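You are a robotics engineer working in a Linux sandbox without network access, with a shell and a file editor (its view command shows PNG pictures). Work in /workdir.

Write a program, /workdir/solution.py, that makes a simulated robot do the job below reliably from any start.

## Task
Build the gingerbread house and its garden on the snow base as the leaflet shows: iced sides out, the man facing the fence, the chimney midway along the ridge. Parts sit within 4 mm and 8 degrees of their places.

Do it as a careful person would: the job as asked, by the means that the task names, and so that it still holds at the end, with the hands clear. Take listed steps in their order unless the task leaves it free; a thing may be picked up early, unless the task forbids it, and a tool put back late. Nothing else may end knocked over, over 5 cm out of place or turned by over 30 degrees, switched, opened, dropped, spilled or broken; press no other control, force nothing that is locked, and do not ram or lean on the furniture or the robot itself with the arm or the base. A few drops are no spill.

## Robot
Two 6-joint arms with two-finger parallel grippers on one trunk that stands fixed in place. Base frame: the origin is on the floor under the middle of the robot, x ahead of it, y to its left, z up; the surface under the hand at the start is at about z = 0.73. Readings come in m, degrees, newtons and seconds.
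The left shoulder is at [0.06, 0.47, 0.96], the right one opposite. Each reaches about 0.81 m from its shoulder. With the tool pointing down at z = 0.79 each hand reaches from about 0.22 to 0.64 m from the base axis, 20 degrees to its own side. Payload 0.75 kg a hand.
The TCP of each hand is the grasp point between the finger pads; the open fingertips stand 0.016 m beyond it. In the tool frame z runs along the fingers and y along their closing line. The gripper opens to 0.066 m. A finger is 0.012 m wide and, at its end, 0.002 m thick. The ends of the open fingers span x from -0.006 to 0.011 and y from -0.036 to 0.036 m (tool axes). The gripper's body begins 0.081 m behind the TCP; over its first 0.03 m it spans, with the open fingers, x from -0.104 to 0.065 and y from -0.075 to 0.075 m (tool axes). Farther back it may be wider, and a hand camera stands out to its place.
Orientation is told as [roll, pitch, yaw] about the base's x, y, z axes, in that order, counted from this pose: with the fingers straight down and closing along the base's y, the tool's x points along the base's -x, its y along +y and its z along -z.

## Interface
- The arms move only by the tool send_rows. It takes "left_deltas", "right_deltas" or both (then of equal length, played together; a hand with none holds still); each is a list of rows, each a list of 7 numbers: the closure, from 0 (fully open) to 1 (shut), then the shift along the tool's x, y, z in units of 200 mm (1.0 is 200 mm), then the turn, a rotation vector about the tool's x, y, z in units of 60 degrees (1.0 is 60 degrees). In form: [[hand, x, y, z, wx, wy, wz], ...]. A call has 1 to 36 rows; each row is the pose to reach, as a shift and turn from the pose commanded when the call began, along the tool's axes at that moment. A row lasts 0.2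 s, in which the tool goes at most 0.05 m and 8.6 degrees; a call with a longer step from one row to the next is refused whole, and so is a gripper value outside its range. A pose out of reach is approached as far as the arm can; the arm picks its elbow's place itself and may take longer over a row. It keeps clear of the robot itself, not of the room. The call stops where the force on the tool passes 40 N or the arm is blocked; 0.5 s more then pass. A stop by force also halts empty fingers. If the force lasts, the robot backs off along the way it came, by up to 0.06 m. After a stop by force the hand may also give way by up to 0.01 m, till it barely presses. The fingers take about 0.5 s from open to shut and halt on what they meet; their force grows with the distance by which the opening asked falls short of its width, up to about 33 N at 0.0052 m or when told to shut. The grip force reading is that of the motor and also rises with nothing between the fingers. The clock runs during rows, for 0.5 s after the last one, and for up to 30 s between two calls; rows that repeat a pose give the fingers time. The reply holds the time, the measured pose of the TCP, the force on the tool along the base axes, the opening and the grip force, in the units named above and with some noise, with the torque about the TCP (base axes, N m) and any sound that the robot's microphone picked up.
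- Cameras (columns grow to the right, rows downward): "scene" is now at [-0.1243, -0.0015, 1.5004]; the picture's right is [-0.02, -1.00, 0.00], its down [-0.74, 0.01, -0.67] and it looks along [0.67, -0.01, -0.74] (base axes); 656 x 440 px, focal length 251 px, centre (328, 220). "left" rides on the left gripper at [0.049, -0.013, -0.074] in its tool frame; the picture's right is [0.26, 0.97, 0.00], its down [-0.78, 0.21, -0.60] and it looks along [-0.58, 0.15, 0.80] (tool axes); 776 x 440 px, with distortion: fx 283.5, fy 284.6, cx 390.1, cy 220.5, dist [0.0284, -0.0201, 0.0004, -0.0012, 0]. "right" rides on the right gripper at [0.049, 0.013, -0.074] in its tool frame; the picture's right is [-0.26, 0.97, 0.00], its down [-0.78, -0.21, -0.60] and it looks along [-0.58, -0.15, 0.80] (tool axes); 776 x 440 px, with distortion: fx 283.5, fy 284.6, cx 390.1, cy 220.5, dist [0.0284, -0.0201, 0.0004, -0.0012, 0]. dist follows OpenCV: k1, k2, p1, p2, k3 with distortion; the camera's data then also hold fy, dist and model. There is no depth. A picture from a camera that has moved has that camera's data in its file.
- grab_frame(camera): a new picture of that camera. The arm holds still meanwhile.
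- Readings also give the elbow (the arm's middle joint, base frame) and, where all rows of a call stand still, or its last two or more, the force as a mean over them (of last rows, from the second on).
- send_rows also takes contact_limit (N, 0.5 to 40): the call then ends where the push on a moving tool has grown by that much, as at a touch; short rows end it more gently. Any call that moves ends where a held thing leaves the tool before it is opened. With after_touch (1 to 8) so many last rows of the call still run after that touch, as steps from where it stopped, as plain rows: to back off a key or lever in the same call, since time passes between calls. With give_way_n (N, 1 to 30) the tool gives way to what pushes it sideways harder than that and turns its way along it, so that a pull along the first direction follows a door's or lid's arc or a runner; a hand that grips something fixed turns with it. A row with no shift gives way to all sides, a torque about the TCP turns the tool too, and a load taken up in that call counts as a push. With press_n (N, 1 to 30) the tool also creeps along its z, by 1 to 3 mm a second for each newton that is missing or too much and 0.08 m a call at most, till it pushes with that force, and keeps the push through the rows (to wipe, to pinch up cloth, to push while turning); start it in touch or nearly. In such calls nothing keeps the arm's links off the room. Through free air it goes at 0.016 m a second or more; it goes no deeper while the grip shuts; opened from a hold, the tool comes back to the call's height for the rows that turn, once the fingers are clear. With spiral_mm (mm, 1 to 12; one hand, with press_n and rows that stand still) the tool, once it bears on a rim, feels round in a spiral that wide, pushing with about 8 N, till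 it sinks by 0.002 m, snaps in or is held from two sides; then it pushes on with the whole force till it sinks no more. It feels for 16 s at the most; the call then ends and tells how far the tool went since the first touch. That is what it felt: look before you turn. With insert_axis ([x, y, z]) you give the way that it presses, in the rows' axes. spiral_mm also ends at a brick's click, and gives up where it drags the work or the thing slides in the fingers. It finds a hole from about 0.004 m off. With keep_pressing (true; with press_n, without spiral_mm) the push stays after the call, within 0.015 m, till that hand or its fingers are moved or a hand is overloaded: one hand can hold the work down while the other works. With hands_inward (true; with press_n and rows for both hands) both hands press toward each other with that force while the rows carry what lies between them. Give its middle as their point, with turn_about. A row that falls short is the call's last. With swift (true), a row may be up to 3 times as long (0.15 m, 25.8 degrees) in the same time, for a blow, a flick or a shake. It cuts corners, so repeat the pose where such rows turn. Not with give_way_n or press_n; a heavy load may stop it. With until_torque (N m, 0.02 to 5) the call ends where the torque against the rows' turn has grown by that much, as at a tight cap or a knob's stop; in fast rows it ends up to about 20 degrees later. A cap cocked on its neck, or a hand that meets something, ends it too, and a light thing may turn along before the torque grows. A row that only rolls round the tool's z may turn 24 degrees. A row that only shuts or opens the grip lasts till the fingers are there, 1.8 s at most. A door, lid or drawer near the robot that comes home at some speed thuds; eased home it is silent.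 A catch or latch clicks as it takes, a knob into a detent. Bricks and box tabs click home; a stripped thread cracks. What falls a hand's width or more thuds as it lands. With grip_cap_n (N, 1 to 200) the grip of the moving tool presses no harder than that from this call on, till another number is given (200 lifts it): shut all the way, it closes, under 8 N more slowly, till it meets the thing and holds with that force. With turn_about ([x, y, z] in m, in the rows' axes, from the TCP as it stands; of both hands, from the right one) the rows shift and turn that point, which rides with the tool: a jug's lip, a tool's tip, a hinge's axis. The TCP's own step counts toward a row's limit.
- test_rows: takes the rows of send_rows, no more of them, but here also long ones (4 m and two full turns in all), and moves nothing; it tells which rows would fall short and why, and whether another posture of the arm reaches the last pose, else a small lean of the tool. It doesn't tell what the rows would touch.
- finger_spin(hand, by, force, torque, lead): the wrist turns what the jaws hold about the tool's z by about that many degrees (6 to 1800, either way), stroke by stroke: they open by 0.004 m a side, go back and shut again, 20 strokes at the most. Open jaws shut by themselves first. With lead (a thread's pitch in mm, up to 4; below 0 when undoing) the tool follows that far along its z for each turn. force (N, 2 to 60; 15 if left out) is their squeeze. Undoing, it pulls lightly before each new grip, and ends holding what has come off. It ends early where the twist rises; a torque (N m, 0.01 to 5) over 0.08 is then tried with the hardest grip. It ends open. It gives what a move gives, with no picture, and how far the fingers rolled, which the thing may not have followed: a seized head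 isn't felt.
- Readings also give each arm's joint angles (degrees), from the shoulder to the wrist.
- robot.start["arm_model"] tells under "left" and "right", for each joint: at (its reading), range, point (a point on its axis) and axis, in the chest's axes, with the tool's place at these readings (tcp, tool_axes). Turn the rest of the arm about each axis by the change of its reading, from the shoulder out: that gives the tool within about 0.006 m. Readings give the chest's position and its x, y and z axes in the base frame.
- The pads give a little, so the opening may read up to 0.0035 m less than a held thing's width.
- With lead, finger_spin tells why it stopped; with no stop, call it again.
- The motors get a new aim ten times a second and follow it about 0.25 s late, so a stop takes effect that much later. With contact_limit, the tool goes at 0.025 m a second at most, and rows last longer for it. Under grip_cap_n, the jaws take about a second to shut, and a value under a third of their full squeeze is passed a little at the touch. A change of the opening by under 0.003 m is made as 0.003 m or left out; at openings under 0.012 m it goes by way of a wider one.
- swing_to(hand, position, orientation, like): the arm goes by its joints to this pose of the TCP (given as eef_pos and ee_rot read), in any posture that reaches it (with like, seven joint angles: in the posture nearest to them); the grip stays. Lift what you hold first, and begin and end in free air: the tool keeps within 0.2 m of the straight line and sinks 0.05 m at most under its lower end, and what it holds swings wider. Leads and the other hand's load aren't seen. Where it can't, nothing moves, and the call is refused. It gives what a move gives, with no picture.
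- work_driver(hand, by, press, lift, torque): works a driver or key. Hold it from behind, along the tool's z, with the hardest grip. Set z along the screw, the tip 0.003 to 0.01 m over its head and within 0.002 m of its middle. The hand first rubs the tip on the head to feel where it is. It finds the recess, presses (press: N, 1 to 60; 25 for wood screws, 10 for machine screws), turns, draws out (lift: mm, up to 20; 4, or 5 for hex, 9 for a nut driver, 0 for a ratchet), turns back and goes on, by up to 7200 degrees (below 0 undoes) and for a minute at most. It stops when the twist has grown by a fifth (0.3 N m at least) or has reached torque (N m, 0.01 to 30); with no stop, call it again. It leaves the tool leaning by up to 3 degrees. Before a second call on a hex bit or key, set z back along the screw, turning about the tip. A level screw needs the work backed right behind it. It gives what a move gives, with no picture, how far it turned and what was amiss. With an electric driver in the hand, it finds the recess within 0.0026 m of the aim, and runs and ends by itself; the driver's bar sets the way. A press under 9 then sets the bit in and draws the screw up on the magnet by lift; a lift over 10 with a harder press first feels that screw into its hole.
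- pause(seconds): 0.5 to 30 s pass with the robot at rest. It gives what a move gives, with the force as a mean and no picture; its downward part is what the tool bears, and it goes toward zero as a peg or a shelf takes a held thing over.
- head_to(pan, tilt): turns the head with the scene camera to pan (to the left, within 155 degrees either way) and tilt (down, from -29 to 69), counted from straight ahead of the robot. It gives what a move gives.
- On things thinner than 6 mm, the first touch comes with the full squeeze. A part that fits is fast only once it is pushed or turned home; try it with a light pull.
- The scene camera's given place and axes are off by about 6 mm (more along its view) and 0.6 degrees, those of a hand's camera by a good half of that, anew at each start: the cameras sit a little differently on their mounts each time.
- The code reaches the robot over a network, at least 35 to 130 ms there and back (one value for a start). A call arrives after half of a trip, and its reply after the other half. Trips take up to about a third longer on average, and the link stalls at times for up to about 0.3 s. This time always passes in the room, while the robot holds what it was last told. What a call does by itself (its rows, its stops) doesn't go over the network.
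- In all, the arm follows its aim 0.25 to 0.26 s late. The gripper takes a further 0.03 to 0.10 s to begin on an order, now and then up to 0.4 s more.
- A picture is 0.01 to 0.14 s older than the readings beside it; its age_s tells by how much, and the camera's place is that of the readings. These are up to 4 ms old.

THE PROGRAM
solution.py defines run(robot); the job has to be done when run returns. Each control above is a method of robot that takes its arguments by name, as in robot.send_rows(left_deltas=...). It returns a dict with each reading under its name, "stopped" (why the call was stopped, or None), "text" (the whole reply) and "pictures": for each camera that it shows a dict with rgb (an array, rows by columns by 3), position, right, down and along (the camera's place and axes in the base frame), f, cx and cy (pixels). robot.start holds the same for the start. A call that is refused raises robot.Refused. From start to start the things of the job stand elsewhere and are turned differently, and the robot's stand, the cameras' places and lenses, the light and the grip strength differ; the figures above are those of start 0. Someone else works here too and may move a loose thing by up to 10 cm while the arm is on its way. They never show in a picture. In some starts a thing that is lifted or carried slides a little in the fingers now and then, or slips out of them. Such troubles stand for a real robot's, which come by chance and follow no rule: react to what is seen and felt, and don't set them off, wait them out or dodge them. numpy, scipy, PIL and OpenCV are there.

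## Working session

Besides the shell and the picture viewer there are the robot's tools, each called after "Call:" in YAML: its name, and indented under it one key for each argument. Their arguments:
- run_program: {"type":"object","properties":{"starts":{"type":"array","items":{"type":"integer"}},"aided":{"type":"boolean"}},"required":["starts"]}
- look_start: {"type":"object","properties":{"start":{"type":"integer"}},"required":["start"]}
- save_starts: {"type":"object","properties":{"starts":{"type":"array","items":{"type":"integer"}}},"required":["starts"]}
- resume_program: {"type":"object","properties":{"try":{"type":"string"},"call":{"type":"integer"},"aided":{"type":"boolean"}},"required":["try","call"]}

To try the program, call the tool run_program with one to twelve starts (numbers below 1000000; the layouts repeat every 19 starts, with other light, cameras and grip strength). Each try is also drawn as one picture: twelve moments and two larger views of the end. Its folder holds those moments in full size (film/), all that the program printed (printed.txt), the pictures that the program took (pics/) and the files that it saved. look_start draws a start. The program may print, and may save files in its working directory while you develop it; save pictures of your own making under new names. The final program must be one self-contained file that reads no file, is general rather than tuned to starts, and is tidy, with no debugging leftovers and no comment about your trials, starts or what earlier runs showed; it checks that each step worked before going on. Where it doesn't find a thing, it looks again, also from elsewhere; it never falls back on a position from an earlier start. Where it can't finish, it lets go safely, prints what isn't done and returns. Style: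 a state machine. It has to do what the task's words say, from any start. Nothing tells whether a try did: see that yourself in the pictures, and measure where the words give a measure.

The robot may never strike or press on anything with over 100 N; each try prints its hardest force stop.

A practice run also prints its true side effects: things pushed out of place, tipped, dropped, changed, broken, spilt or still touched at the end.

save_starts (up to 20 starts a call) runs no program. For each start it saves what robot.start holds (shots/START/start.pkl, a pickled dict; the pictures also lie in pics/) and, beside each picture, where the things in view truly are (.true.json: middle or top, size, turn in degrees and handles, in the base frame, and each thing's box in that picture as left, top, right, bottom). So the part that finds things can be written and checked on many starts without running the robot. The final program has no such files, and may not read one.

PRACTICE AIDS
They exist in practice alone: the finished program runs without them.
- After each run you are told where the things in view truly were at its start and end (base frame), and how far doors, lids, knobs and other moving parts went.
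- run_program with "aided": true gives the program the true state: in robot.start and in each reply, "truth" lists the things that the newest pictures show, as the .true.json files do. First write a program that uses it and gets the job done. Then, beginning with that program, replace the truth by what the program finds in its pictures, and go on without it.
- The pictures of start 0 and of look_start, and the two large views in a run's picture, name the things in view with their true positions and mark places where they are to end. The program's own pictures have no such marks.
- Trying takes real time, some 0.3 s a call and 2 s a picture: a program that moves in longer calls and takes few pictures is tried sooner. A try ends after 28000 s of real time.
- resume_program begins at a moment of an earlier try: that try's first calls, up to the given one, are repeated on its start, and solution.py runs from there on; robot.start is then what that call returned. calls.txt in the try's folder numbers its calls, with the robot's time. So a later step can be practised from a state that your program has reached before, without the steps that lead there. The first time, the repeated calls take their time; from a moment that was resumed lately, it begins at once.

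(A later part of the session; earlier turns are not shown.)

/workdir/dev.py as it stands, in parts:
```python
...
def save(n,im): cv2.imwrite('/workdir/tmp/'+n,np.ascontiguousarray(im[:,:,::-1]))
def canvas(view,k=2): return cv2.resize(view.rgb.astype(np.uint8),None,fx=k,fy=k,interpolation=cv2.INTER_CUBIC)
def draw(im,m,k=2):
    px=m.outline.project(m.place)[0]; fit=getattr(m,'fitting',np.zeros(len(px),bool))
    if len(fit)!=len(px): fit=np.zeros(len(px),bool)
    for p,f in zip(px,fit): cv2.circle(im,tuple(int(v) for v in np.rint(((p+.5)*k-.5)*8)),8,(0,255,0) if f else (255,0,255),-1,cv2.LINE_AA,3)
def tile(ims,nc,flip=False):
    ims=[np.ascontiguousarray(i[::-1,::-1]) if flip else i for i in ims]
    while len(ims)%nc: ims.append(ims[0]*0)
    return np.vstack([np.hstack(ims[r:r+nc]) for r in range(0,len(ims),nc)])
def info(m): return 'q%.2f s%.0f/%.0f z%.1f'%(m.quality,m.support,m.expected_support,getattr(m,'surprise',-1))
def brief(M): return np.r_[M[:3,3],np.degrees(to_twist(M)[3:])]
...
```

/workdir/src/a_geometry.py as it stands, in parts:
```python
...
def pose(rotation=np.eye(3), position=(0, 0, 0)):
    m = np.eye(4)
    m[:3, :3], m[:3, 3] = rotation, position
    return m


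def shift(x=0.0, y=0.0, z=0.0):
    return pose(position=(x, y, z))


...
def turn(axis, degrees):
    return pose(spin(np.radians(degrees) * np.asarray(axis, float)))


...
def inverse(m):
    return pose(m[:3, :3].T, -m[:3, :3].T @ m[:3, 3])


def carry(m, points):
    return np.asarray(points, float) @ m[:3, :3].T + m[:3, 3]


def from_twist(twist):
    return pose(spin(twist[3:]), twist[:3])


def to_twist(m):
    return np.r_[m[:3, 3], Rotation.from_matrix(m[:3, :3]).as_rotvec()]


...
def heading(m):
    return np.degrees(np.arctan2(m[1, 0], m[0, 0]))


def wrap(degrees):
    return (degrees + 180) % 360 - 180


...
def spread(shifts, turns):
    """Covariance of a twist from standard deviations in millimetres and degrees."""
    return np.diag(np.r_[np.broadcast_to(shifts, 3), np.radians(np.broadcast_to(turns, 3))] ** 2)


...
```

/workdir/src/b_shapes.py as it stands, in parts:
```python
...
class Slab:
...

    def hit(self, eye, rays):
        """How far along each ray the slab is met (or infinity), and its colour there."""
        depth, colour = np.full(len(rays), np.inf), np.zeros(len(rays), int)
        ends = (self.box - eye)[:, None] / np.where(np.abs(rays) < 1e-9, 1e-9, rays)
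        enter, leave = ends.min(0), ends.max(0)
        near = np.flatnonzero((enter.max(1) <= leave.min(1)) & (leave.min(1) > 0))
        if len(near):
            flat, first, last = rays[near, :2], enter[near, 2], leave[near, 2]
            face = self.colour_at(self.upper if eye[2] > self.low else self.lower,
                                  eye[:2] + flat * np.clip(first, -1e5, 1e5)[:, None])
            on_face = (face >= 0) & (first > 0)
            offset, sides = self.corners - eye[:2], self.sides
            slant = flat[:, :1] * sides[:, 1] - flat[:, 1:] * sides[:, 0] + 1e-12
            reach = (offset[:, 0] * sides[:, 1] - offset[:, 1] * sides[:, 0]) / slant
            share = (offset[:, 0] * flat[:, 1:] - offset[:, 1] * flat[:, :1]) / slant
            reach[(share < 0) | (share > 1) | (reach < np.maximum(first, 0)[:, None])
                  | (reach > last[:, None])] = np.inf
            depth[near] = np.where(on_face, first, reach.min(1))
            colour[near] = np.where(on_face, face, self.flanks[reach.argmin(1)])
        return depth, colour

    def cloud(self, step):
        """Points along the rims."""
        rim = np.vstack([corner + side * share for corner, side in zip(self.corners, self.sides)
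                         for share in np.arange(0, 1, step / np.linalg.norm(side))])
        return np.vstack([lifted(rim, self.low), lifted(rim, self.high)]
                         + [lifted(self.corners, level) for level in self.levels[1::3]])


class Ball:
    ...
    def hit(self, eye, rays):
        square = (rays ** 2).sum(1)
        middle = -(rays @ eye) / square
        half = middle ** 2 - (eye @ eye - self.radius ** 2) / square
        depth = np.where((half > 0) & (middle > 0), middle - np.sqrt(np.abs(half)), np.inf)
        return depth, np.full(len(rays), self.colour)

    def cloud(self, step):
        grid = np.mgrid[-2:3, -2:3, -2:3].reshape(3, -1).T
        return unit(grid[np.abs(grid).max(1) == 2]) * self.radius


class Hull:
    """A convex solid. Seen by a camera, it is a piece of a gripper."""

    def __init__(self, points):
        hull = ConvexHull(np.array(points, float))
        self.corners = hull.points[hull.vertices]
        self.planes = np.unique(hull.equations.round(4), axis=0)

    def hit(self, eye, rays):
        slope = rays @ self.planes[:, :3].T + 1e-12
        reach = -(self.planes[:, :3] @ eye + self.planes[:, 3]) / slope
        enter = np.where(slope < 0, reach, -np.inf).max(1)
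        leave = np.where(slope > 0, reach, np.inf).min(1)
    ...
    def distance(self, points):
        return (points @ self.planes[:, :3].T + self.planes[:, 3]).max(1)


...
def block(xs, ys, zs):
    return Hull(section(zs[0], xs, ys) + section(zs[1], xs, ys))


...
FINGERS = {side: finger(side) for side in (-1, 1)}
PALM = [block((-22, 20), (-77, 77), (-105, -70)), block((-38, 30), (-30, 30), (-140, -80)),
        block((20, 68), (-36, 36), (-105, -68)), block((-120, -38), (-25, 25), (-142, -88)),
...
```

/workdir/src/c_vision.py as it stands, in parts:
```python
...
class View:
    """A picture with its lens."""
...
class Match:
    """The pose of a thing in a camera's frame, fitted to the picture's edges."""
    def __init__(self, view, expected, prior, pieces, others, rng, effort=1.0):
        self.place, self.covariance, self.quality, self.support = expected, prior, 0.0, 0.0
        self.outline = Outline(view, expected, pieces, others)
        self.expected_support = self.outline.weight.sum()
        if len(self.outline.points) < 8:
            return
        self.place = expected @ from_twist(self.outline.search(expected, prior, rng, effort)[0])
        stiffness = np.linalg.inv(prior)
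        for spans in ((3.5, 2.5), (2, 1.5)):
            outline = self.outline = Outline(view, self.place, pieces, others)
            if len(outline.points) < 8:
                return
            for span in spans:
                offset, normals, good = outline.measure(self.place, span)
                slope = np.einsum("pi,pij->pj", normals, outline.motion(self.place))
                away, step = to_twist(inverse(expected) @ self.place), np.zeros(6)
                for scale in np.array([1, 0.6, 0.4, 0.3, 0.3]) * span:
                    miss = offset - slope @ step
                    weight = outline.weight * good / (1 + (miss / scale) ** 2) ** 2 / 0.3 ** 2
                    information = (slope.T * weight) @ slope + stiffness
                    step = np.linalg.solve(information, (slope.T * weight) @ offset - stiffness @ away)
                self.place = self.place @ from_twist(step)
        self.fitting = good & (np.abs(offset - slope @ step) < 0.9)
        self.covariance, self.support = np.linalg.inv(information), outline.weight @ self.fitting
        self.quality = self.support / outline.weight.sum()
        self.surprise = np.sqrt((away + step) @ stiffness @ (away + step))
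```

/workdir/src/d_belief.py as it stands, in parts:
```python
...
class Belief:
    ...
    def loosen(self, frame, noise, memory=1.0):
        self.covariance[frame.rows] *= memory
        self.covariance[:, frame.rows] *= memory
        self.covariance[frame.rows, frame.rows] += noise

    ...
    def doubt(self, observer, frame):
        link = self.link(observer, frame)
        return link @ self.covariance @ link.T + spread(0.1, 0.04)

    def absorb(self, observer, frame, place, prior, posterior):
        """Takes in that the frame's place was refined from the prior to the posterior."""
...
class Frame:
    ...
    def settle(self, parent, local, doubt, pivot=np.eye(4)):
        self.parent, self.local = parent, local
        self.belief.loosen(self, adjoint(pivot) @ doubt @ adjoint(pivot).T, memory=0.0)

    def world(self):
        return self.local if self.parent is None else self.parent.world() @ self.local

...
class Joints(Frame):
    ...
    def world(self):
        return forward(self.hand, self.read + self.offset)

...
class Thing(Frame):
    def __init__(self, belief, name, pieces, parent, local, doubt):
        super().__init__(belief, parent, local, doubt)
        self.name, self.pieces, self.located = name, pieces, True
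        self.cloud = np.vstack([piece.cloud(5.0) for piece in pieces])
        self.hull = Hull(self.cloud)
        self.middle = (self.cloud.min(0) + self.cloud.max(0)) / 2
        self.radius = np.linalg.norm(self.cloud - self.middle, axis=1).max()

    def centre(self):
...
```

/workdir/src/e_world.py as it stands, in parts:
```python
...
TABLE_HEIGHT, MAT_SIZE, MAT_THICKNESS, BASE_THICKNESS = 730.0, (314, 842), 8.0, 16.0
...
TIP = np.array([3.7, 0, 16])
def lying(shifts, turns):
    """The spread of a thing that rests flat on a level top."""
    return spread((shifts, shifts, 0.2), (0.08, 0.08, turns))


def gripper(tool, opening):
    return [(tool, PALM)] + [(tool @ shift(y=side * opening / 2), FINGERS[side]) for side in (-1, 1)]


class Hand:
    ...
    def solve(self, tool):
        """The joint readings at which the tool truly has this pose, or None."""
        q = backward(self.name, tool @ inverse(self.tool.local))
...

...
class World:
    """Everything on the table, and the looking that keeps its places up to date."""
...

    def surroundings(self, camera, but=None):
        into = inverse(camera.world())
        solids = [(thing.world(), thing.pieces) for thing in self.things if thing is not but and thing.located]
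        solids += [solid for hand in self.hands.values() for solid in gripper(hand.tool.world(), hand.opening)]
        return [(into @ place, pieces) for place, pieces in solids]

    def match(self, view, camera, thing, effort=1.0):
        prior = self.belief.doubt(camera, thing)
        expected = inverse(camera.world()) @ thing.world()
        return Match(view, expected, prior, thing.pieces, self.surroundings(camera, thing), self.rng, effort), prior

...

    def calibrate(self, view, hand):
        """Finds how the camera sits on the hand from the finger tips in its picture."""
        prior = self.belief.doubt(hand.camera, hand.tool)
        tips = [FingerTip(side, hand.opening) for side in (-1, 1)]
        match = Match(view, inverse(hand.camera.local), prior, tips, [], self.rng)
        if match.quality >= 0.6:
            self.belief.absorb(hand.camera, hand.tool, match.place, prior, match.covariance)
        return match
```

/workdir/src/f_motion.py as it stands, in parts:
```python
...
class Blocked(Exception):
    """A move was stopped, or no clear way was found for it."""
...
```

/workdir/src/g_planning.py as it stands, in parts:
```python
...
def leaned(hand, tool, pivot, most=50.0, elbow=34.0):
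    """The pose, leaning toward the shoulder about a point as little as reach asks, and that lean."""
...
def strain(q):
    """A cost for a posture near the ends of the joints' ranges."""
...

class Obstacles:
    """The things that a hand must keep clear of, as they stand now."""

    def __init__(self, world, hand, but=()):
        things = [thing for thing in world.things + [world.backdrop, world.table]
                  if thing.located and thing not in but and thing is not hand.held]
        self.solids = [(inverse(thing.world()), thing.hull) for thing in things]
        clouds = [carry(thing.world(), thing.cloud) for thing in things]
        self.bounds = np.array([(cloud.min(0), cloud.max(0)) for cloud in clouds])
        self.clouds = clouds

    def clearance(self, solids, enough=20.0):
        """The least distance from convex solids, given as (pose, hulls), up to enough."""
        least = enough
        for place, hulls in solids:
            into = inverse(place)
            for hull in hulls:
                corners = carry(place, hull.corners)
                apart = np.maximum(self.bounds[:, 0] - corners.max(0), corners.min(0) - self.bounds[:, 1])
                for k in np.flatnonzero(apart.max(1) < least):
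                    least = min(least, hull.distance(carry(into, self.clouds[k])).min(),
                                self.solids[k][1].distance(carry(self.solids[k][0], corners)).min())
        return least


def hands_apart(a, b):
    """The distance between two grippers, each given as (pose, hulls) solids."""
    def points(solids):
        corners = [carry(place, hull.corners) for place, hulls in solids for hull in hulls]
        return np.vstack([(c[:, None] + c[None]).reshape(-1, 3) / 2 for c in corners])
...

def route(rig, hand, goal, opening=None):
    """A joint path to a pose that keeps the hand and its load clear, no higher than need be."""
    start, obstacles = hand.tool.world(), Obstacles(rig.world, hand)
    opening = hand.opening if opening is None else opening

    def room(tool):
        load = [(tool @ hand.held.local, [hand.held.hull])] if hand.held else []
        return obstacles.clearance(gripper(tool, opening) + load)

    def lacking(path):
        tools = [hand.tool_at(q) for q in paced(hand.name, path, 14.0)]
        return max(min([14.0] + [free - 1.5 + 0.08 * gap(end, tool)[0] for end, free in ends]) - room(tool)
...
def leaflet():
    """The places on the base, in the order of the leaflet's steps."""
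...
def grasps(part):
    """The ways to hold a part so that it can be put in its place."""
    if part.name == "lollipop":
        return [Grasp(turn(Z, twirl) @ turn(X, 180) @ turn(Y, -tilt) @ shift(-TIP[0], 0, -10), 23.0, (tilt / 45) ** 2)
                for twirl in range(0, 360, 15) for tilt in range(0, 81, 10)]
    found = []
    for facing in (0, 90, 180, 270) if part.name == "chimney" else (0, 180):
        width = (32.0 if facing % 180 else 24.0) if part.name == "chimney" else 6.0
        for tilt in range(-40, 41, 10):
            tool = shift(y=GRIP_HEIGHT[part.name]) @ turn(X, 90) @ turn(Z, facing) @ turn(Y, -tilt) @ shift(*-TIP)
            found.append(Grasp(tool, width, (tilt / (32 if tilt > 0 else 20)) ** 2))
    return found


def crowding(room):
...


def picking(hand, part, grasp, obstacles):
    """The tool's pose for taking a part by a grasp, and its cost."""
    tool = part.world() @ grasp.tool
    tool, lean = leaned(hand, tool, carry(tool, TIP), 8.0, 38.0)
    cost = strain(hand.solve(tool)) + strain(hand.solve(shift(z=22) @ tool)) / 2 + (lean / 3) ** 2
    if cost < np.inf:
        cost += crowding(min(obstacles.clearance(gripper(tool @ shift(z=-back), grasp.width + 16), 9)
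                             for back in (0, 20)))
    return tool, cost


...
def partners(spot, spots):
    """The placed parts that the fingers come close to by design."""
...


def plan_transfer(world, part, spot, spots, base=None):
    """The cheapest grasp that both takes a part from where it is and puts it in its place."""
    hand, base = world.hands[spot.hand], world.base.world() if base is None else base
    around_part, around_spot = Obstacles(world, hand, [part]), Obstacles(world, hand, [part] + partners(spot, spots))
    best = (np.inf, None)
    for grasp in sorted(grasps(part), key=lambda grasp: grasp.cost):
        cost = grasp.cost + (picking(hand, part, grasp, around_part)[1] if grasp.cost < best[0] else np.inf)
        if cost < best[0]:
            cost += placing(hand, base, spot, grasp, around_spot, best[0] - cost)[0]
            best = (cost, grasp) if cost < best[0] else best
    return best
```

View /workdir/tmp/m.png

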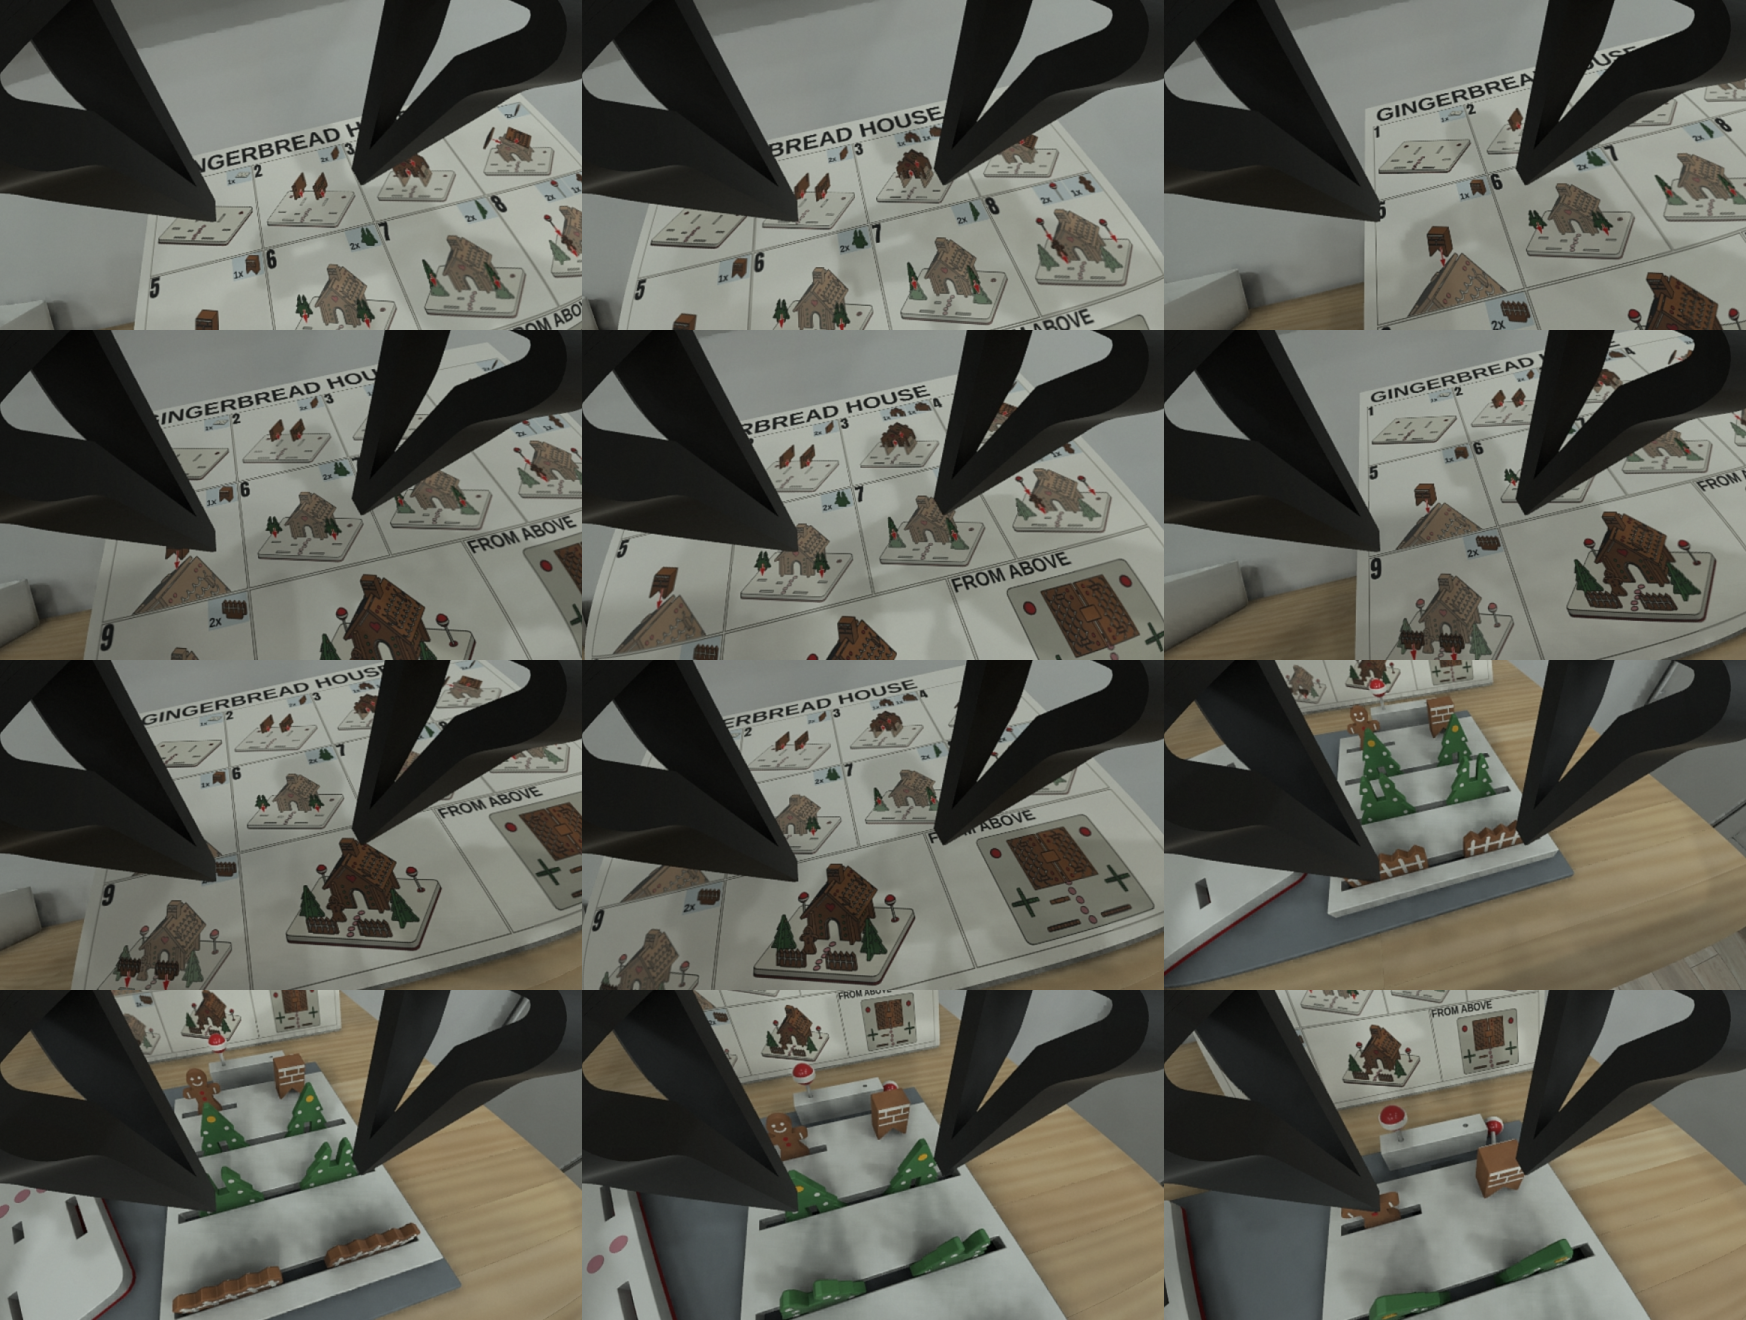

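```bash
cd /workdir && python3 - <<'E'
import re
def sub(f,a,b,n=1):
    s=open(f).read(); assert s.count(a)>=1,(f,a); open(f,'w').write(s.replace(a,b) if n==0 else s.replace(a,b,n))
s=open('src/e_world.py').read()
i=s.index('    def match(self, view, camera, thing'); j=s.index('    def calibrate')
s=s[:i]+'''    def match(self, view, camera, thing, slack=0.0):
        expected = inverse(camera.world()) @ thing.world()
        prior = self.belief.doubt(camera, thing) + slack
        return Match(view, expected, prior, thing.pieces, self.surroundings(camera, thing), self.rng)

    def observe(self, view, camera, thing, slacks=(0.0,), quality=0.5, support=8.0):
        """Refines a thing's place, and all that hangs on it, if the picture shows it.

        The slacks are ever wider allowances for its having moved since it was last seen.
        """
        best = None
        for slack in slacks:
            match = self.match(view, camera, thing, slack)
            match.accepted = match.quality >= quality and match.support >= support and match.surprise < 6
            if best is None or match.accepted and (not best.accepted or match.merit > 1.15 * best.merit):
                best, taken = match, slack
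            if best.accepted and best.quality > 0.75 and best.surprise < 4 or best.expected_support < support:
                break
        if best.accepted:
            self.belief.loosen(thing, taken)
            self.belief.absorb(camera, thing, best.place, best.prior, best.covariance)
        return best

    def hunt(self, view, camera, thing, guesses, doubt, **demands):
        """Tries guesses of a thing's place in the room, and observes it at the best of them."""
        matches = []
        for guess in guesses:
            thing.settle(self.mat, inverse(self.mat.world()) @ guess, doubt)
            matches.append((self.match(view, camera, thing), thing.local))
        best, guess = max(matches, key=lambda entry: entry[0].merit)
        found = to_twist(inverse(self.mat.world() @ guess) @ camera.world() @ best.place)
        thing.settle(self.mat, guess @ from_twist(doubt @ np.linalg.solve(best.prior, found)), doubt)
        thing.located = self.observe(view, camera, thing, **demands).accepted
        return thing.located

'''+s[j:]
s=s.replace("self.belief.absorb(hand.camera, hand.tool, match.place, prior, match.covariance)","self.belief.absorb(hand.camera, hand.tool, match.place, prior, match.covariance)")
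open('src/e_world.py','w').write(s)
sub('src/c_vision.py','''        self.place, self.covariance, self.quality, self.support = expected, prior, 0.0, 0.0
''','''        self.place, self.prior, self.covariance = expected, prior, prior
        self.quality = self.support = self.merit = self.surprise = 0.0
''')
sub('src/c_vision.py','''        self.surprise = np.sqrt''','''        self.merit = self.quality * np.sqrt(self.support)
        self.surprise = np.sqrt''')
E
cat > exp/s1.py <<'E'
import sys,json; sys.path.insert(0,'.')
from dev import *
ims=[]
for s in map(int,sys.argv[1:]) if len(sys.argv)>1 else range(19):
    st=pickle.load(open(f'shots/{s}/start.pkl','rb')); t=time.time()
    class R: start=st
    W=World(); rig=Rig(R,W); v=View(st['pictures']['scene']); W.scene.settle(None,v.stated,spread((6,6,10),0.6))
    T=json.load(open(f'shots/{s}/pics/000_scene.true.json'))['things']; tb=[x for x in T if 'base' in x['name']][0]; tw=min(x['centre'][0] for x in T if 'wall' in x['name'])
    W.base.located=False; im=canvas(v,3); out=[]
    m=W.observe(v,W.scene,W.mat,quality=0.3); draw(im,m,3); out+=[info(m)]
    for r in list(W.racks.values())[:2]:
        m=W.observe(v,W.scene,r,quality=0.3); draw(im,m,3); out+=[info(m)]
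    c=W.mat.world()[:3,3]
    W.hunt(v,W.scene,W.base,[shift(c[0],c[1],c[2]+16)@turn(Z,y) for y in range(0,360,20)],lying(45,7))
    m=W.match(v,W.scene,W.base); draw(im,m,3); out+=[info(m)]
    B=W.base.world()
    print(s,*out,'mat',W.mat.world()[:3,3]-(tw*1000+125,35,738),'base',B[:2,3]-np.array(tb['centre'][:2])*1000,round(wrap(heading(B)-tb['yaw'])),round(time.time()-t,1))
    ims.append(im[500:950,500:1400])
save('m.png',tile(ims[:6],2))
E
python3 exp/s1.py
```

```text
0 q0.87 s37/43 z0.4 q0.82 s13/15 z1.3 q0.89 s25/33 z2.1 q0.70 s30/44 z0.5 mat [-7.48 -3.52 -0.09] base [-11.44  -2.8 ] 0 3.6
1 q0.94 s34/57 z1.2 q0.87 s12/25 z1.6 q0.89 s23/44 z2.3 q0.88 s50/66 z1.3 mat [-7.06 -4.55  0.  ] base [-10.34  -4.46] 0 3.4
2 q0.91 s34/43 z1.0 q0.89 s15/16 z1.4 q0.97 s28/30 z2.1 q0.86 s49/59 z0.8 mat [-2.69 -1.56 -0.03] base [-6.1  -1.27] 0 3.5
3 q0.97 s34/49 z1.4 q0.90 s11/24 z1.5 q0.96 s27/30 z2.3 q0.70 s31/47 z0.9 mat [-5.99 -4.16  0.49] base [-8.33  3.76] 0 3.2
4 q0.79 s25/49 z1.4 q0.85 s12/14 z1.3 q0.91 s23/38 z2.2 q0.61 s29/47 z0.3 mat [-3.4  -1.66  0.33] base [-6.95 -1.22] 0 3.2
5 q0.75 s31/47 z1.0 q0.83 s14/17 z1.4 q0.94 s30/32 z2.3 q0.75 s40/52 z1.0 mat [-1.97  4.5   0.12] base [-4.5   4.79] 0 3.6
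6 q0.79 s35/45 z1.2 q0.74 s13/17 z1.3 q0.95 s26/28 z2.2 q0.79 s36/46 z0.8 mat [-9.26  1.9   0.23] base [-12.51   2.48] 1 3.4
7 q0.46 s27/53 z1.9 q0.80 s19/28 z1.8 q0.97 s29/40 z2.8 q0.78 s48/66 z1.1 mat [1.21 3.46 0.11] base [-3.76  3.91] 1 3.4
8 q0.88 s48/51 z0.8 q0.82 s17/27 z1.5 q0.90 s24/44 z2.5 q0.72 s49/68 z0.9 mat [-3.16 -7.39  0.4 ] base [-6.07 -4.32] 0 3.2
9 q0.87 s36/41 z1.3 q0.85 s15/18 z1.3 q0.95 s23/30 z1.7 q0.77 s29/39 z0.7 mat [-0.64  5.78  1.17] base [-4.01  5.23] 1 3.2
10 q0.84 s37/43 z1.4 q0.73 s12/16 z1.4 q0.90 s19/24 z2.1 q0.82 s49/61 z0.8 mat [-1.79 -9.41  1.35] base [-5.1 -6.2] -1 3.2
11 q0.91 s36/46 z1.2 q0.82 s16/20 z1.5 q0.96 s24/30 z2.3 q0.68 s34/50 z0.5 mat [-3.37 -0.62  0.27] base [-6.51 -0.96] 0 3.1
12 q0.83 s33/42 z1.3 q0.77 s12/15 z1.3 q0.89 s21/30 z2.1 q0.81 s35/44 z1.0 mat [  5.85 -16.95   0.92] base [  3.06 -14.89] 0 3.2
13 q0.83 s44/46 z2.0 q0.82 s16/21 z1.4 q0.98 s30/31 z2.4 q0.70 s35/50 z0.6 mat [-8.9  -8.45  1.35] base [-12.72  -6.55] -1 3.4
14 q0.87 s53/55 z1.5 q0.84 s21/30 z1.4 q0.90 s26/33 z2.0 q0.78 s46/60 z1.0 mat [-0.94  1.64  1.38] base [-3.53  0.88] 1 3.2
15 q0.46 s29/57 z1.7 q0.68 s17/26 z1.6 q0.96 s34/48 z3.2 q0.76 s49/64 z0.9 mat [5.59 4.25 0.42] base [-0.71  4.93] 1 3.2
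16 q0.86 s32/41 z1.3 q0.79 s11/13 z1.4 q0.93 s29/29 z2.5 q0.86 s43/53 z1.0 mat [ -4.3  -11.44   0.39] base [-7.81 -9.21] 0 3.3
17 q0.95 s49/48 z1.0 q0.86 s17/22 z1.5 q0.97 s32/36 z2.5 q0.87 s54/67 z1.0 mat [13.32  6.16  0.24] base [10.49  6.41] 0 3.3
18 q0.83 s34/48 z1.2 q0.87 s19/25 z1.5 q0.96 s31/34 z2.5 q0.65 s37/57 z0.9 mat [-11.55  -6.35  -0.41] base [-14.22  -6.25] 0 3.1
```

```bash
cd /workdir && python3 exp/s1.py 7 15 3 9 >/dev/null
```

```text
(no output)
```

View /workdir/tmp/m.png

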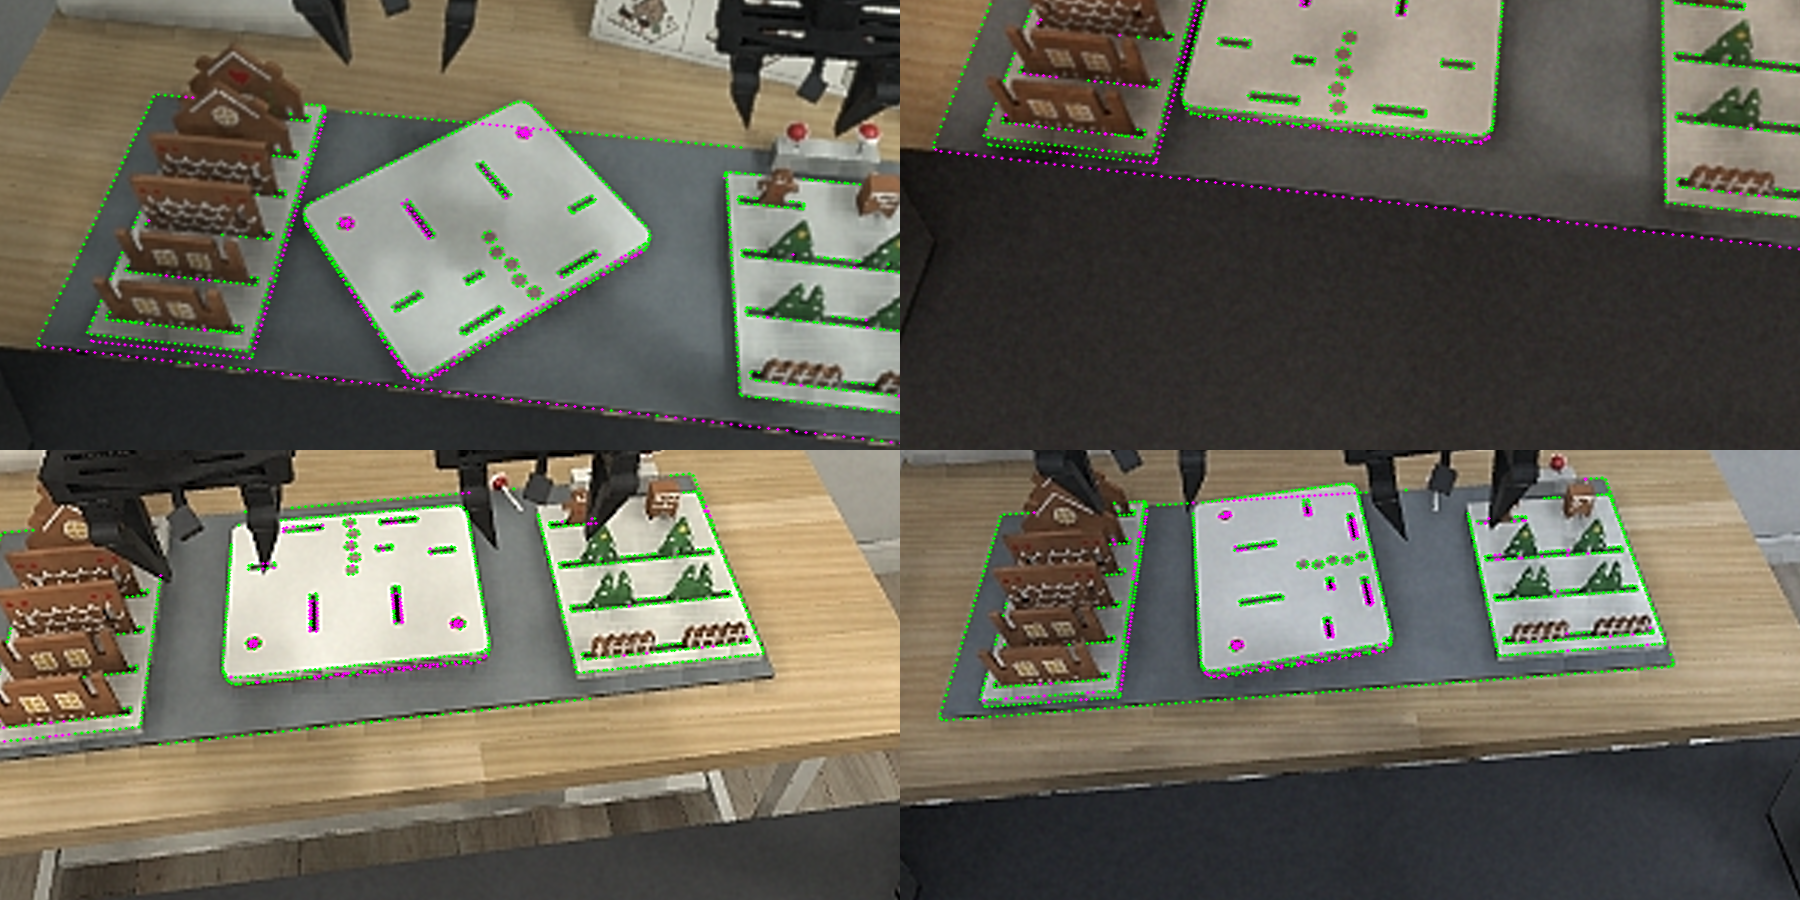

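```bash
cd /workdir && cat > sub.py <<'E'
def sub(f,a,b):
    f='/workdir/src/'+f; s=open(f).read(); assert s.count(a)==1,(f,a,s.count(a)); open(f,'w').write(s.replace(a,b))
def between(f,a,b,new):
    f='/workdir/src/'+f; s=open(f).read(); i=s.index(a); j=s.index(b,i) if b else len(s); open(f,'w').write(s[:i]+new+s[j:])
E
python3 - <<'E'
from sub import *
between('b_shapes.py','    def __init__(self, points):\n        hull','    def hit(self, eye, rays):\n        slope','''    def __init__(self, points):
        hull = ConvexHull(np.array(points, float))
        self.corners = hull.points[hull.vertices]
        self.planes = np.unique(hull.equations.round(4), axis=0)
        ends = hull.points[hull.simplices]
        along = [ends + share * (np.roll(ends, 1, axis=1) - ends) for share in (0, 0.25, 0.5, 0.75)]
        self.skin = hull.points if len(points) > 30 else np.unique(np.reshape(along, (-1, 3)).round(1), axis=0)

''')
sub('b_shapes.py','block((-22, 20), (-77, 77), (-105, -70))','block((-22, 20), (-76, 76), (-105, -76))')
sub('d_belief.py','''        self.cloud = np.vstack([piece.cloud(5.0) for piece in pieces])
        self.hull = Hull(self.cloud)
        self.middle = (self.cloud.min(0) + self.cloud.max(0)) / 2
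        self.radius = np.linalg.norm(self.cloud - self.middle, axis=1).max()
''','''        self.hull = Hull(np.vstack([piece.cloud(5.0) for piece in pieces]))
        self.middle = (self.hull.skin.min(0) + self.hull.skin.max(0)) / 2
''')
between('g_planning.py','class Obstacles:','def route(','''class Obstacles:
    """Convex solids to keep clear of, each given as (pose, hulls)."""

    def __init__(self, solids):
        self.solids = [(inverse(place), hull, carry(place, hull.skin)) for place, hulls in solids for hull in hulls]
        self.bounds = np.array([(skin.min(0), skin.max(0)) for _, _, skin in self.solids])

    def clearance(self, solids, enough=20.0):
        """The least distance from other convex solids, up to enough."""
        least = enough
        for place, hulls in solids:
            into = inverse(place)
            for hull in hulls:
                corners = carry(place, hull.corners)
                apart = np.maximum(self.bounds[:, 0] - corners.max(0), corners.min(0) - self.bounds[:, 1])
                for k in np.flatnonzero(apart.max(1) < least):
                    frame, other, skin = self.solids[k]
                    least = min(least, hull.distance(carry(into, skin)).min(),
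                                other.distance(carry(frame, corners)).min())
        return least


def scenery(world, but=()):
    """All that stands on the table now."""
    return [(thing.world(), [thing.hull]) for thing in world.things + [world.backdrop, world.table]
            if thing.located and thing not in but]


''')
sub('g_planning.py','''    start, obstacles = hand.tool.world(), Obstacles(rig.world, hand)
''','''    start, other = hand.tool.world(), rig.world.other(hand)
    obstacles = Obstacles(scenery(rig.world, [hand.held]) + gripper(other.tool.world(), other.opening))
''')
sub('g_planning.py','''    around_part, around_spot = Obstacles(world, hand, [part]), Obstacles(world, hand, [part] + partners(spot, spots))
''','''    around_part = Obstacles(scenery(world, [part]))
    around_spot = Obstacles(scenery(world, [part] + partners(spot, spots)))
''')
sub('g_planning.py','for tilt in range(-40, 41, 10):','for tilt in range(-40, 41, 5):')
sub('g_planning.py','carry(tool, TIP), 8.0, 38.0)','carry(tool, TIP), 10.0, 38.0)')
sub('e_world.py','''    def surroundings(''','''    def other(self, hand):
        return next(other for other in self.hands.values() if other is not hand)

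    def surroundings(''')
open('/workdir/src/g_planning.py','a').write('''# The base is slid into each arm's reach by shut finger tips that sit in two of its free slots.

PINS = {side: [np.array([side * 106, -40, -6.0]), np.array([side * 68, -95, -6.0])] for side in (-1, 1)}
STAGES = {"left": (112.0, -90.0), "right": (0.0, -38.0)}


def stage(world, name):
    """Where the base has to be for one hand to build on it."""
    mat, (y, yaw) = world.mat.world(), STAGES[name]
    x = max(425.0, mat[0, 3] - MAT_SIZE[0] / 2 + 68)
    return shift(x, y, mat[2, 3] + BASE_THICKNESS) @ turn(Z, yaw)


def slide_path(world, start, goal, share):
    """Poses of the base on a share of its way to a goal, keeping between the racks."""
    swing = wrap(heading(goal) - heading(start)) * share
    low, high = (pick(carry(world.racks[name].world(), world.racks[name].hull.corners)[:, 1])
                 for pick, name in ((max, "garden rack"), (min, "plate rack")))
    count, path = int(max(abs(swing) / 4, gap(start, goal)[0] / 9)) + 2, []
    for k in np.linspace(0, 1, count):
        turned = turn(Z, swing * k) @ pose(start[:3, :3])
        half = carry(turned, world.base.hull.corners)[:, 1].max() + 8
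        x, y, z = start[:3, 3] + (goal[:3, 3] - start[:3, 3]) * (k, k, 0)
        path.append(shift(x, y + (np.clip(y, low + half, high - half) - y) * min(1, 6 * k), z) @ turned)
    return path


class Pin:
    """How one hand's shut fingers stand in a slot of the base."""

    def __init__(self, hand, point, flip, tilt, sway):
        self.hand, self.point = hand, point
        self.cost = (tilt / 25) ** 2 + (sway / 10) ** 2
        self.local = (shift(*point) @ turn(X, sway) @ turn(Y, tilt * np.sign(point[0])) @ turn(Z, flip)
                      @ pose(FINGERS_DOWN) @ shift(*-TIP))

    def tool(self, base):
        return leaned(self.hand, base @ self.local, carry(base, self.point), 40.0, 42.0)[0]

    def rate(self, path, built):
        """Adds the cost of following the base, on which the built parts stand."""
        self.tools = [self.tool(base) for base in path]
        joints = [self.hand.solve(tool) for tool in self.tools]
        self.cost += max(strain(q) for q in joints)
        if self.cost < np.inf:
            in_base = [inverse(base) @ tool for base, tool in zip(path, self.tools)]
            self.cost += max((tool[1, 2] / 0.25) ** 2 + (tool[0, 2] / 0.5) ** 2 for tool in in_base)
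            self.cost += crowding(min(built.clearance(gripper(tool, 0.0), 14) for tool in in_base) - 5)
            self.cost += np.inf if np.abs(np.diff(joints, axis=0)).max() > 2 else 0
        return self


def plan_slide(world, goal, spots):
    """A path of the base toward a goal, as far as two pins can take it, and those pins."""
    start, options = world.base.world(), []
    placed = [(spot.part.local, [spot.part.hull]) for spot in spots if spot.done]
    built = Obstacles(placed + [(shift(z=-100), [world.base.hull])])
    free = {side: [point for point in points if built.clearance([(shift(*point), FINGERS[1][:1])]) > 0]
            for side, points in PINS.items()}
    swing = abs(wrap(heading(goal) - heading(start)))
    for share in (1, 0.75, 0.5, 0.33):
        if swing * share > 115:
            continue
        path = slide_path(world, start, goal, share)
        few = [path[k] for k in np.linspace(0, len(path) - 1, 4).astype(int)]
        for side in (-1, 1):
            left, right = (sorted((Pin(hand, point, flip, tilt, sway).rate(few, built) for point in free[s]
                                   for flip in (0, 180) for tilt in (0, 15, 30) for sway in (0, 12)),
                                  key=lambda pin: pin.cost)[:8]
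                           for hand, s in zip(world.hands.values(), (side, -side)))
            for a, b in ((a, b) for a in left for b in right if a.cost + b.cost < np.inf):
                room = min(Obstacles(gripper(one, 0.0)).clearance(gripper(two, 0.0), 50)
                           for one, two in zip(a.tools, b.tools))
                cost = a.cost + b.cost + crowding((room - 20) / 3) + 12 * (1 - share)
                options.append((cost + 300 / np.linalg.norm(a.point - b.point), len(options), path, (a, b)))
    if not options or min(options)[0] == np.inf:
        raise Blocked("the base is out of reach")
    return min(options)[2:]


''')
E
cat > exp/p2.py <<'E'
import sys,json; sys.path.insert(0,'.')
from dev import *
for s in map(int,sys.argv[1:]) if len(sys.argv)>1 else range(19):
    T=json.load(open(f'shots/{s}/pics/000_scene.true.json'))['things']; tb=[x for x in T if 'base' in x['name']][0]; tw=min(x['centre'][0] for x in T if 'wall' in x['name'])
    W=World(); W.mat.local=shift(tw*1000+125,35,738); B=shift(tb['centre'][0]*1000,tb['centre'][1]*1000,754)@turn(Z,tb['yaw']); S=leaflet()
    print(s,brief(B))
    for name in HANDS:
        G=stage(W,name)
        for k in range(5):
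            W.base.local=inverse(W.mat.local)@B
            if gap(B,G)[0]<20 and gap(B,G)[1]<8: break
            t=time.time(); path,pins=plan_slide(W,G,S); B=path[-1]
            print('   ',name,brief(B)[[0,1,5]],[(p.point[:2],round(p.cost,1),[round(float(np.degrees(np.arcsin((inverse(b)@p.tool(b))[1,2])))) for b in (path[0],path[-1])]) for p in pins],round(time.time()-t,1))
        used=set()
        for sp in S[:6]:
            p=[p for p in W.parts if p.name==sp.kind and p not in used][0]; used.add(p); p.parent,p.local=W.base,sp.local; sp.part=p; sp.done=True
E
python3 exp/p2.py 0 3 5 7 13 18
```

```text
0 [443.   9. 754.   0.   0.  50.]
    left [425.  112.    3.8] [(array([106., -40.]), np.float64(2.8), [-12, -6]), (array([-106.,  -40.]), np.float64(1.1), [0, 0])] 1.0
    left [425. 112. -90.] [(array([-106.,  -40.]), np.float64(2.8), [0, 0]), (array([ 68., -95.]), np.float64(5.3), [23, 0])] 1.8
    right [425.   0. -38.] [(array([-68., -95.]), np.float64(1.6), [0, 0]), (array([106., -40.]), np.float64(1.9), [0, 0])] 0.9
3 [546.  36. 754.   0.   0.  90.]
    left [445.    90.96  30.6 ] [(array([106., -40.]), np.float64(2.4), [-8, -7]), (array([-106.,  -40.]), np.float64(4.0), [-10, 0])] 0.5
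    left [445.  112.   -9.2] [(array([106., -40.]), np.float64(2.5), [-7, -8]), (array([-68., -95.]), np.float64(1.0), [0, 0])] 1.1
    left [445. 112. -90.] [(array([-106.,  -40.]), np.float64(1.8), [0, 0]), (array([ 68., -95.]), np.float64(5.1), [22, 0])] 1.8
    right [445.   0. -38.] [(array([-68., -95.]), np.float64(1.3), [0, 0]), (array([106., -40.]), np.float64(2.7), [0, 3])] 0.9
5 [412. -55. 754.   0.   0.   6.]
    left [425. 112. -90.] [(array([-106.,  -40.]), np.float64(3.3), [-8, 0]), (array([106., -40.]), np.float64(1.8), [3, 0])] 1.1
    right [425.   0. -38.] [(array([-68., -95.]), np.float64(1.6), [0, 0]), (array([106., -40.]), np.float64(1.9), [0, 0])] 0.9
7 [400.  73. 754.   0.   0. -50.]
    left [425. 112. -90.] [(array([-106.,  -40.]), np.float64(0.0), [0, 0]), (array([106., -40.]), np.float64(1.1), [0, 0])] 1.8
    right [425.   0. -38.] [(array([-68., -95.]), np.float64(1.6), [0, 0]), (array([106., -40.]), np.float64(1.9), [0, 0])] 0.9
13 [366. -37. 754.   0.   0. 178.]
    left [425. 112. -90.] [(array([-106.,  -40.]), np.float64(2.4), [9, 0]), (array([106., -40.]), np.float64(0.7), [0, 0])] 1.2
    right [425.   0. -38.] [(array([-68., -95.]), np.float64(1.6), [0, 0]), (array([106., -40.]), np.float64(1.9), [0, 0])] 0.9
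18 [ 451.   16.  754.   -0.   -0. -172.]
    left [425. 112. -90.] [(array([-106.,  -40.]), np.float64(2.5), [10, 0]), (array([106., -40.]), np.float64(0.7), [0, 0])] 1.1
    right [425.   0. -38.] [(array([-68., -95.]), np.float64(1.6), [0, 0]), (array([106., -40.]), np.float64(1.9), [0, 0])] 0.9
```

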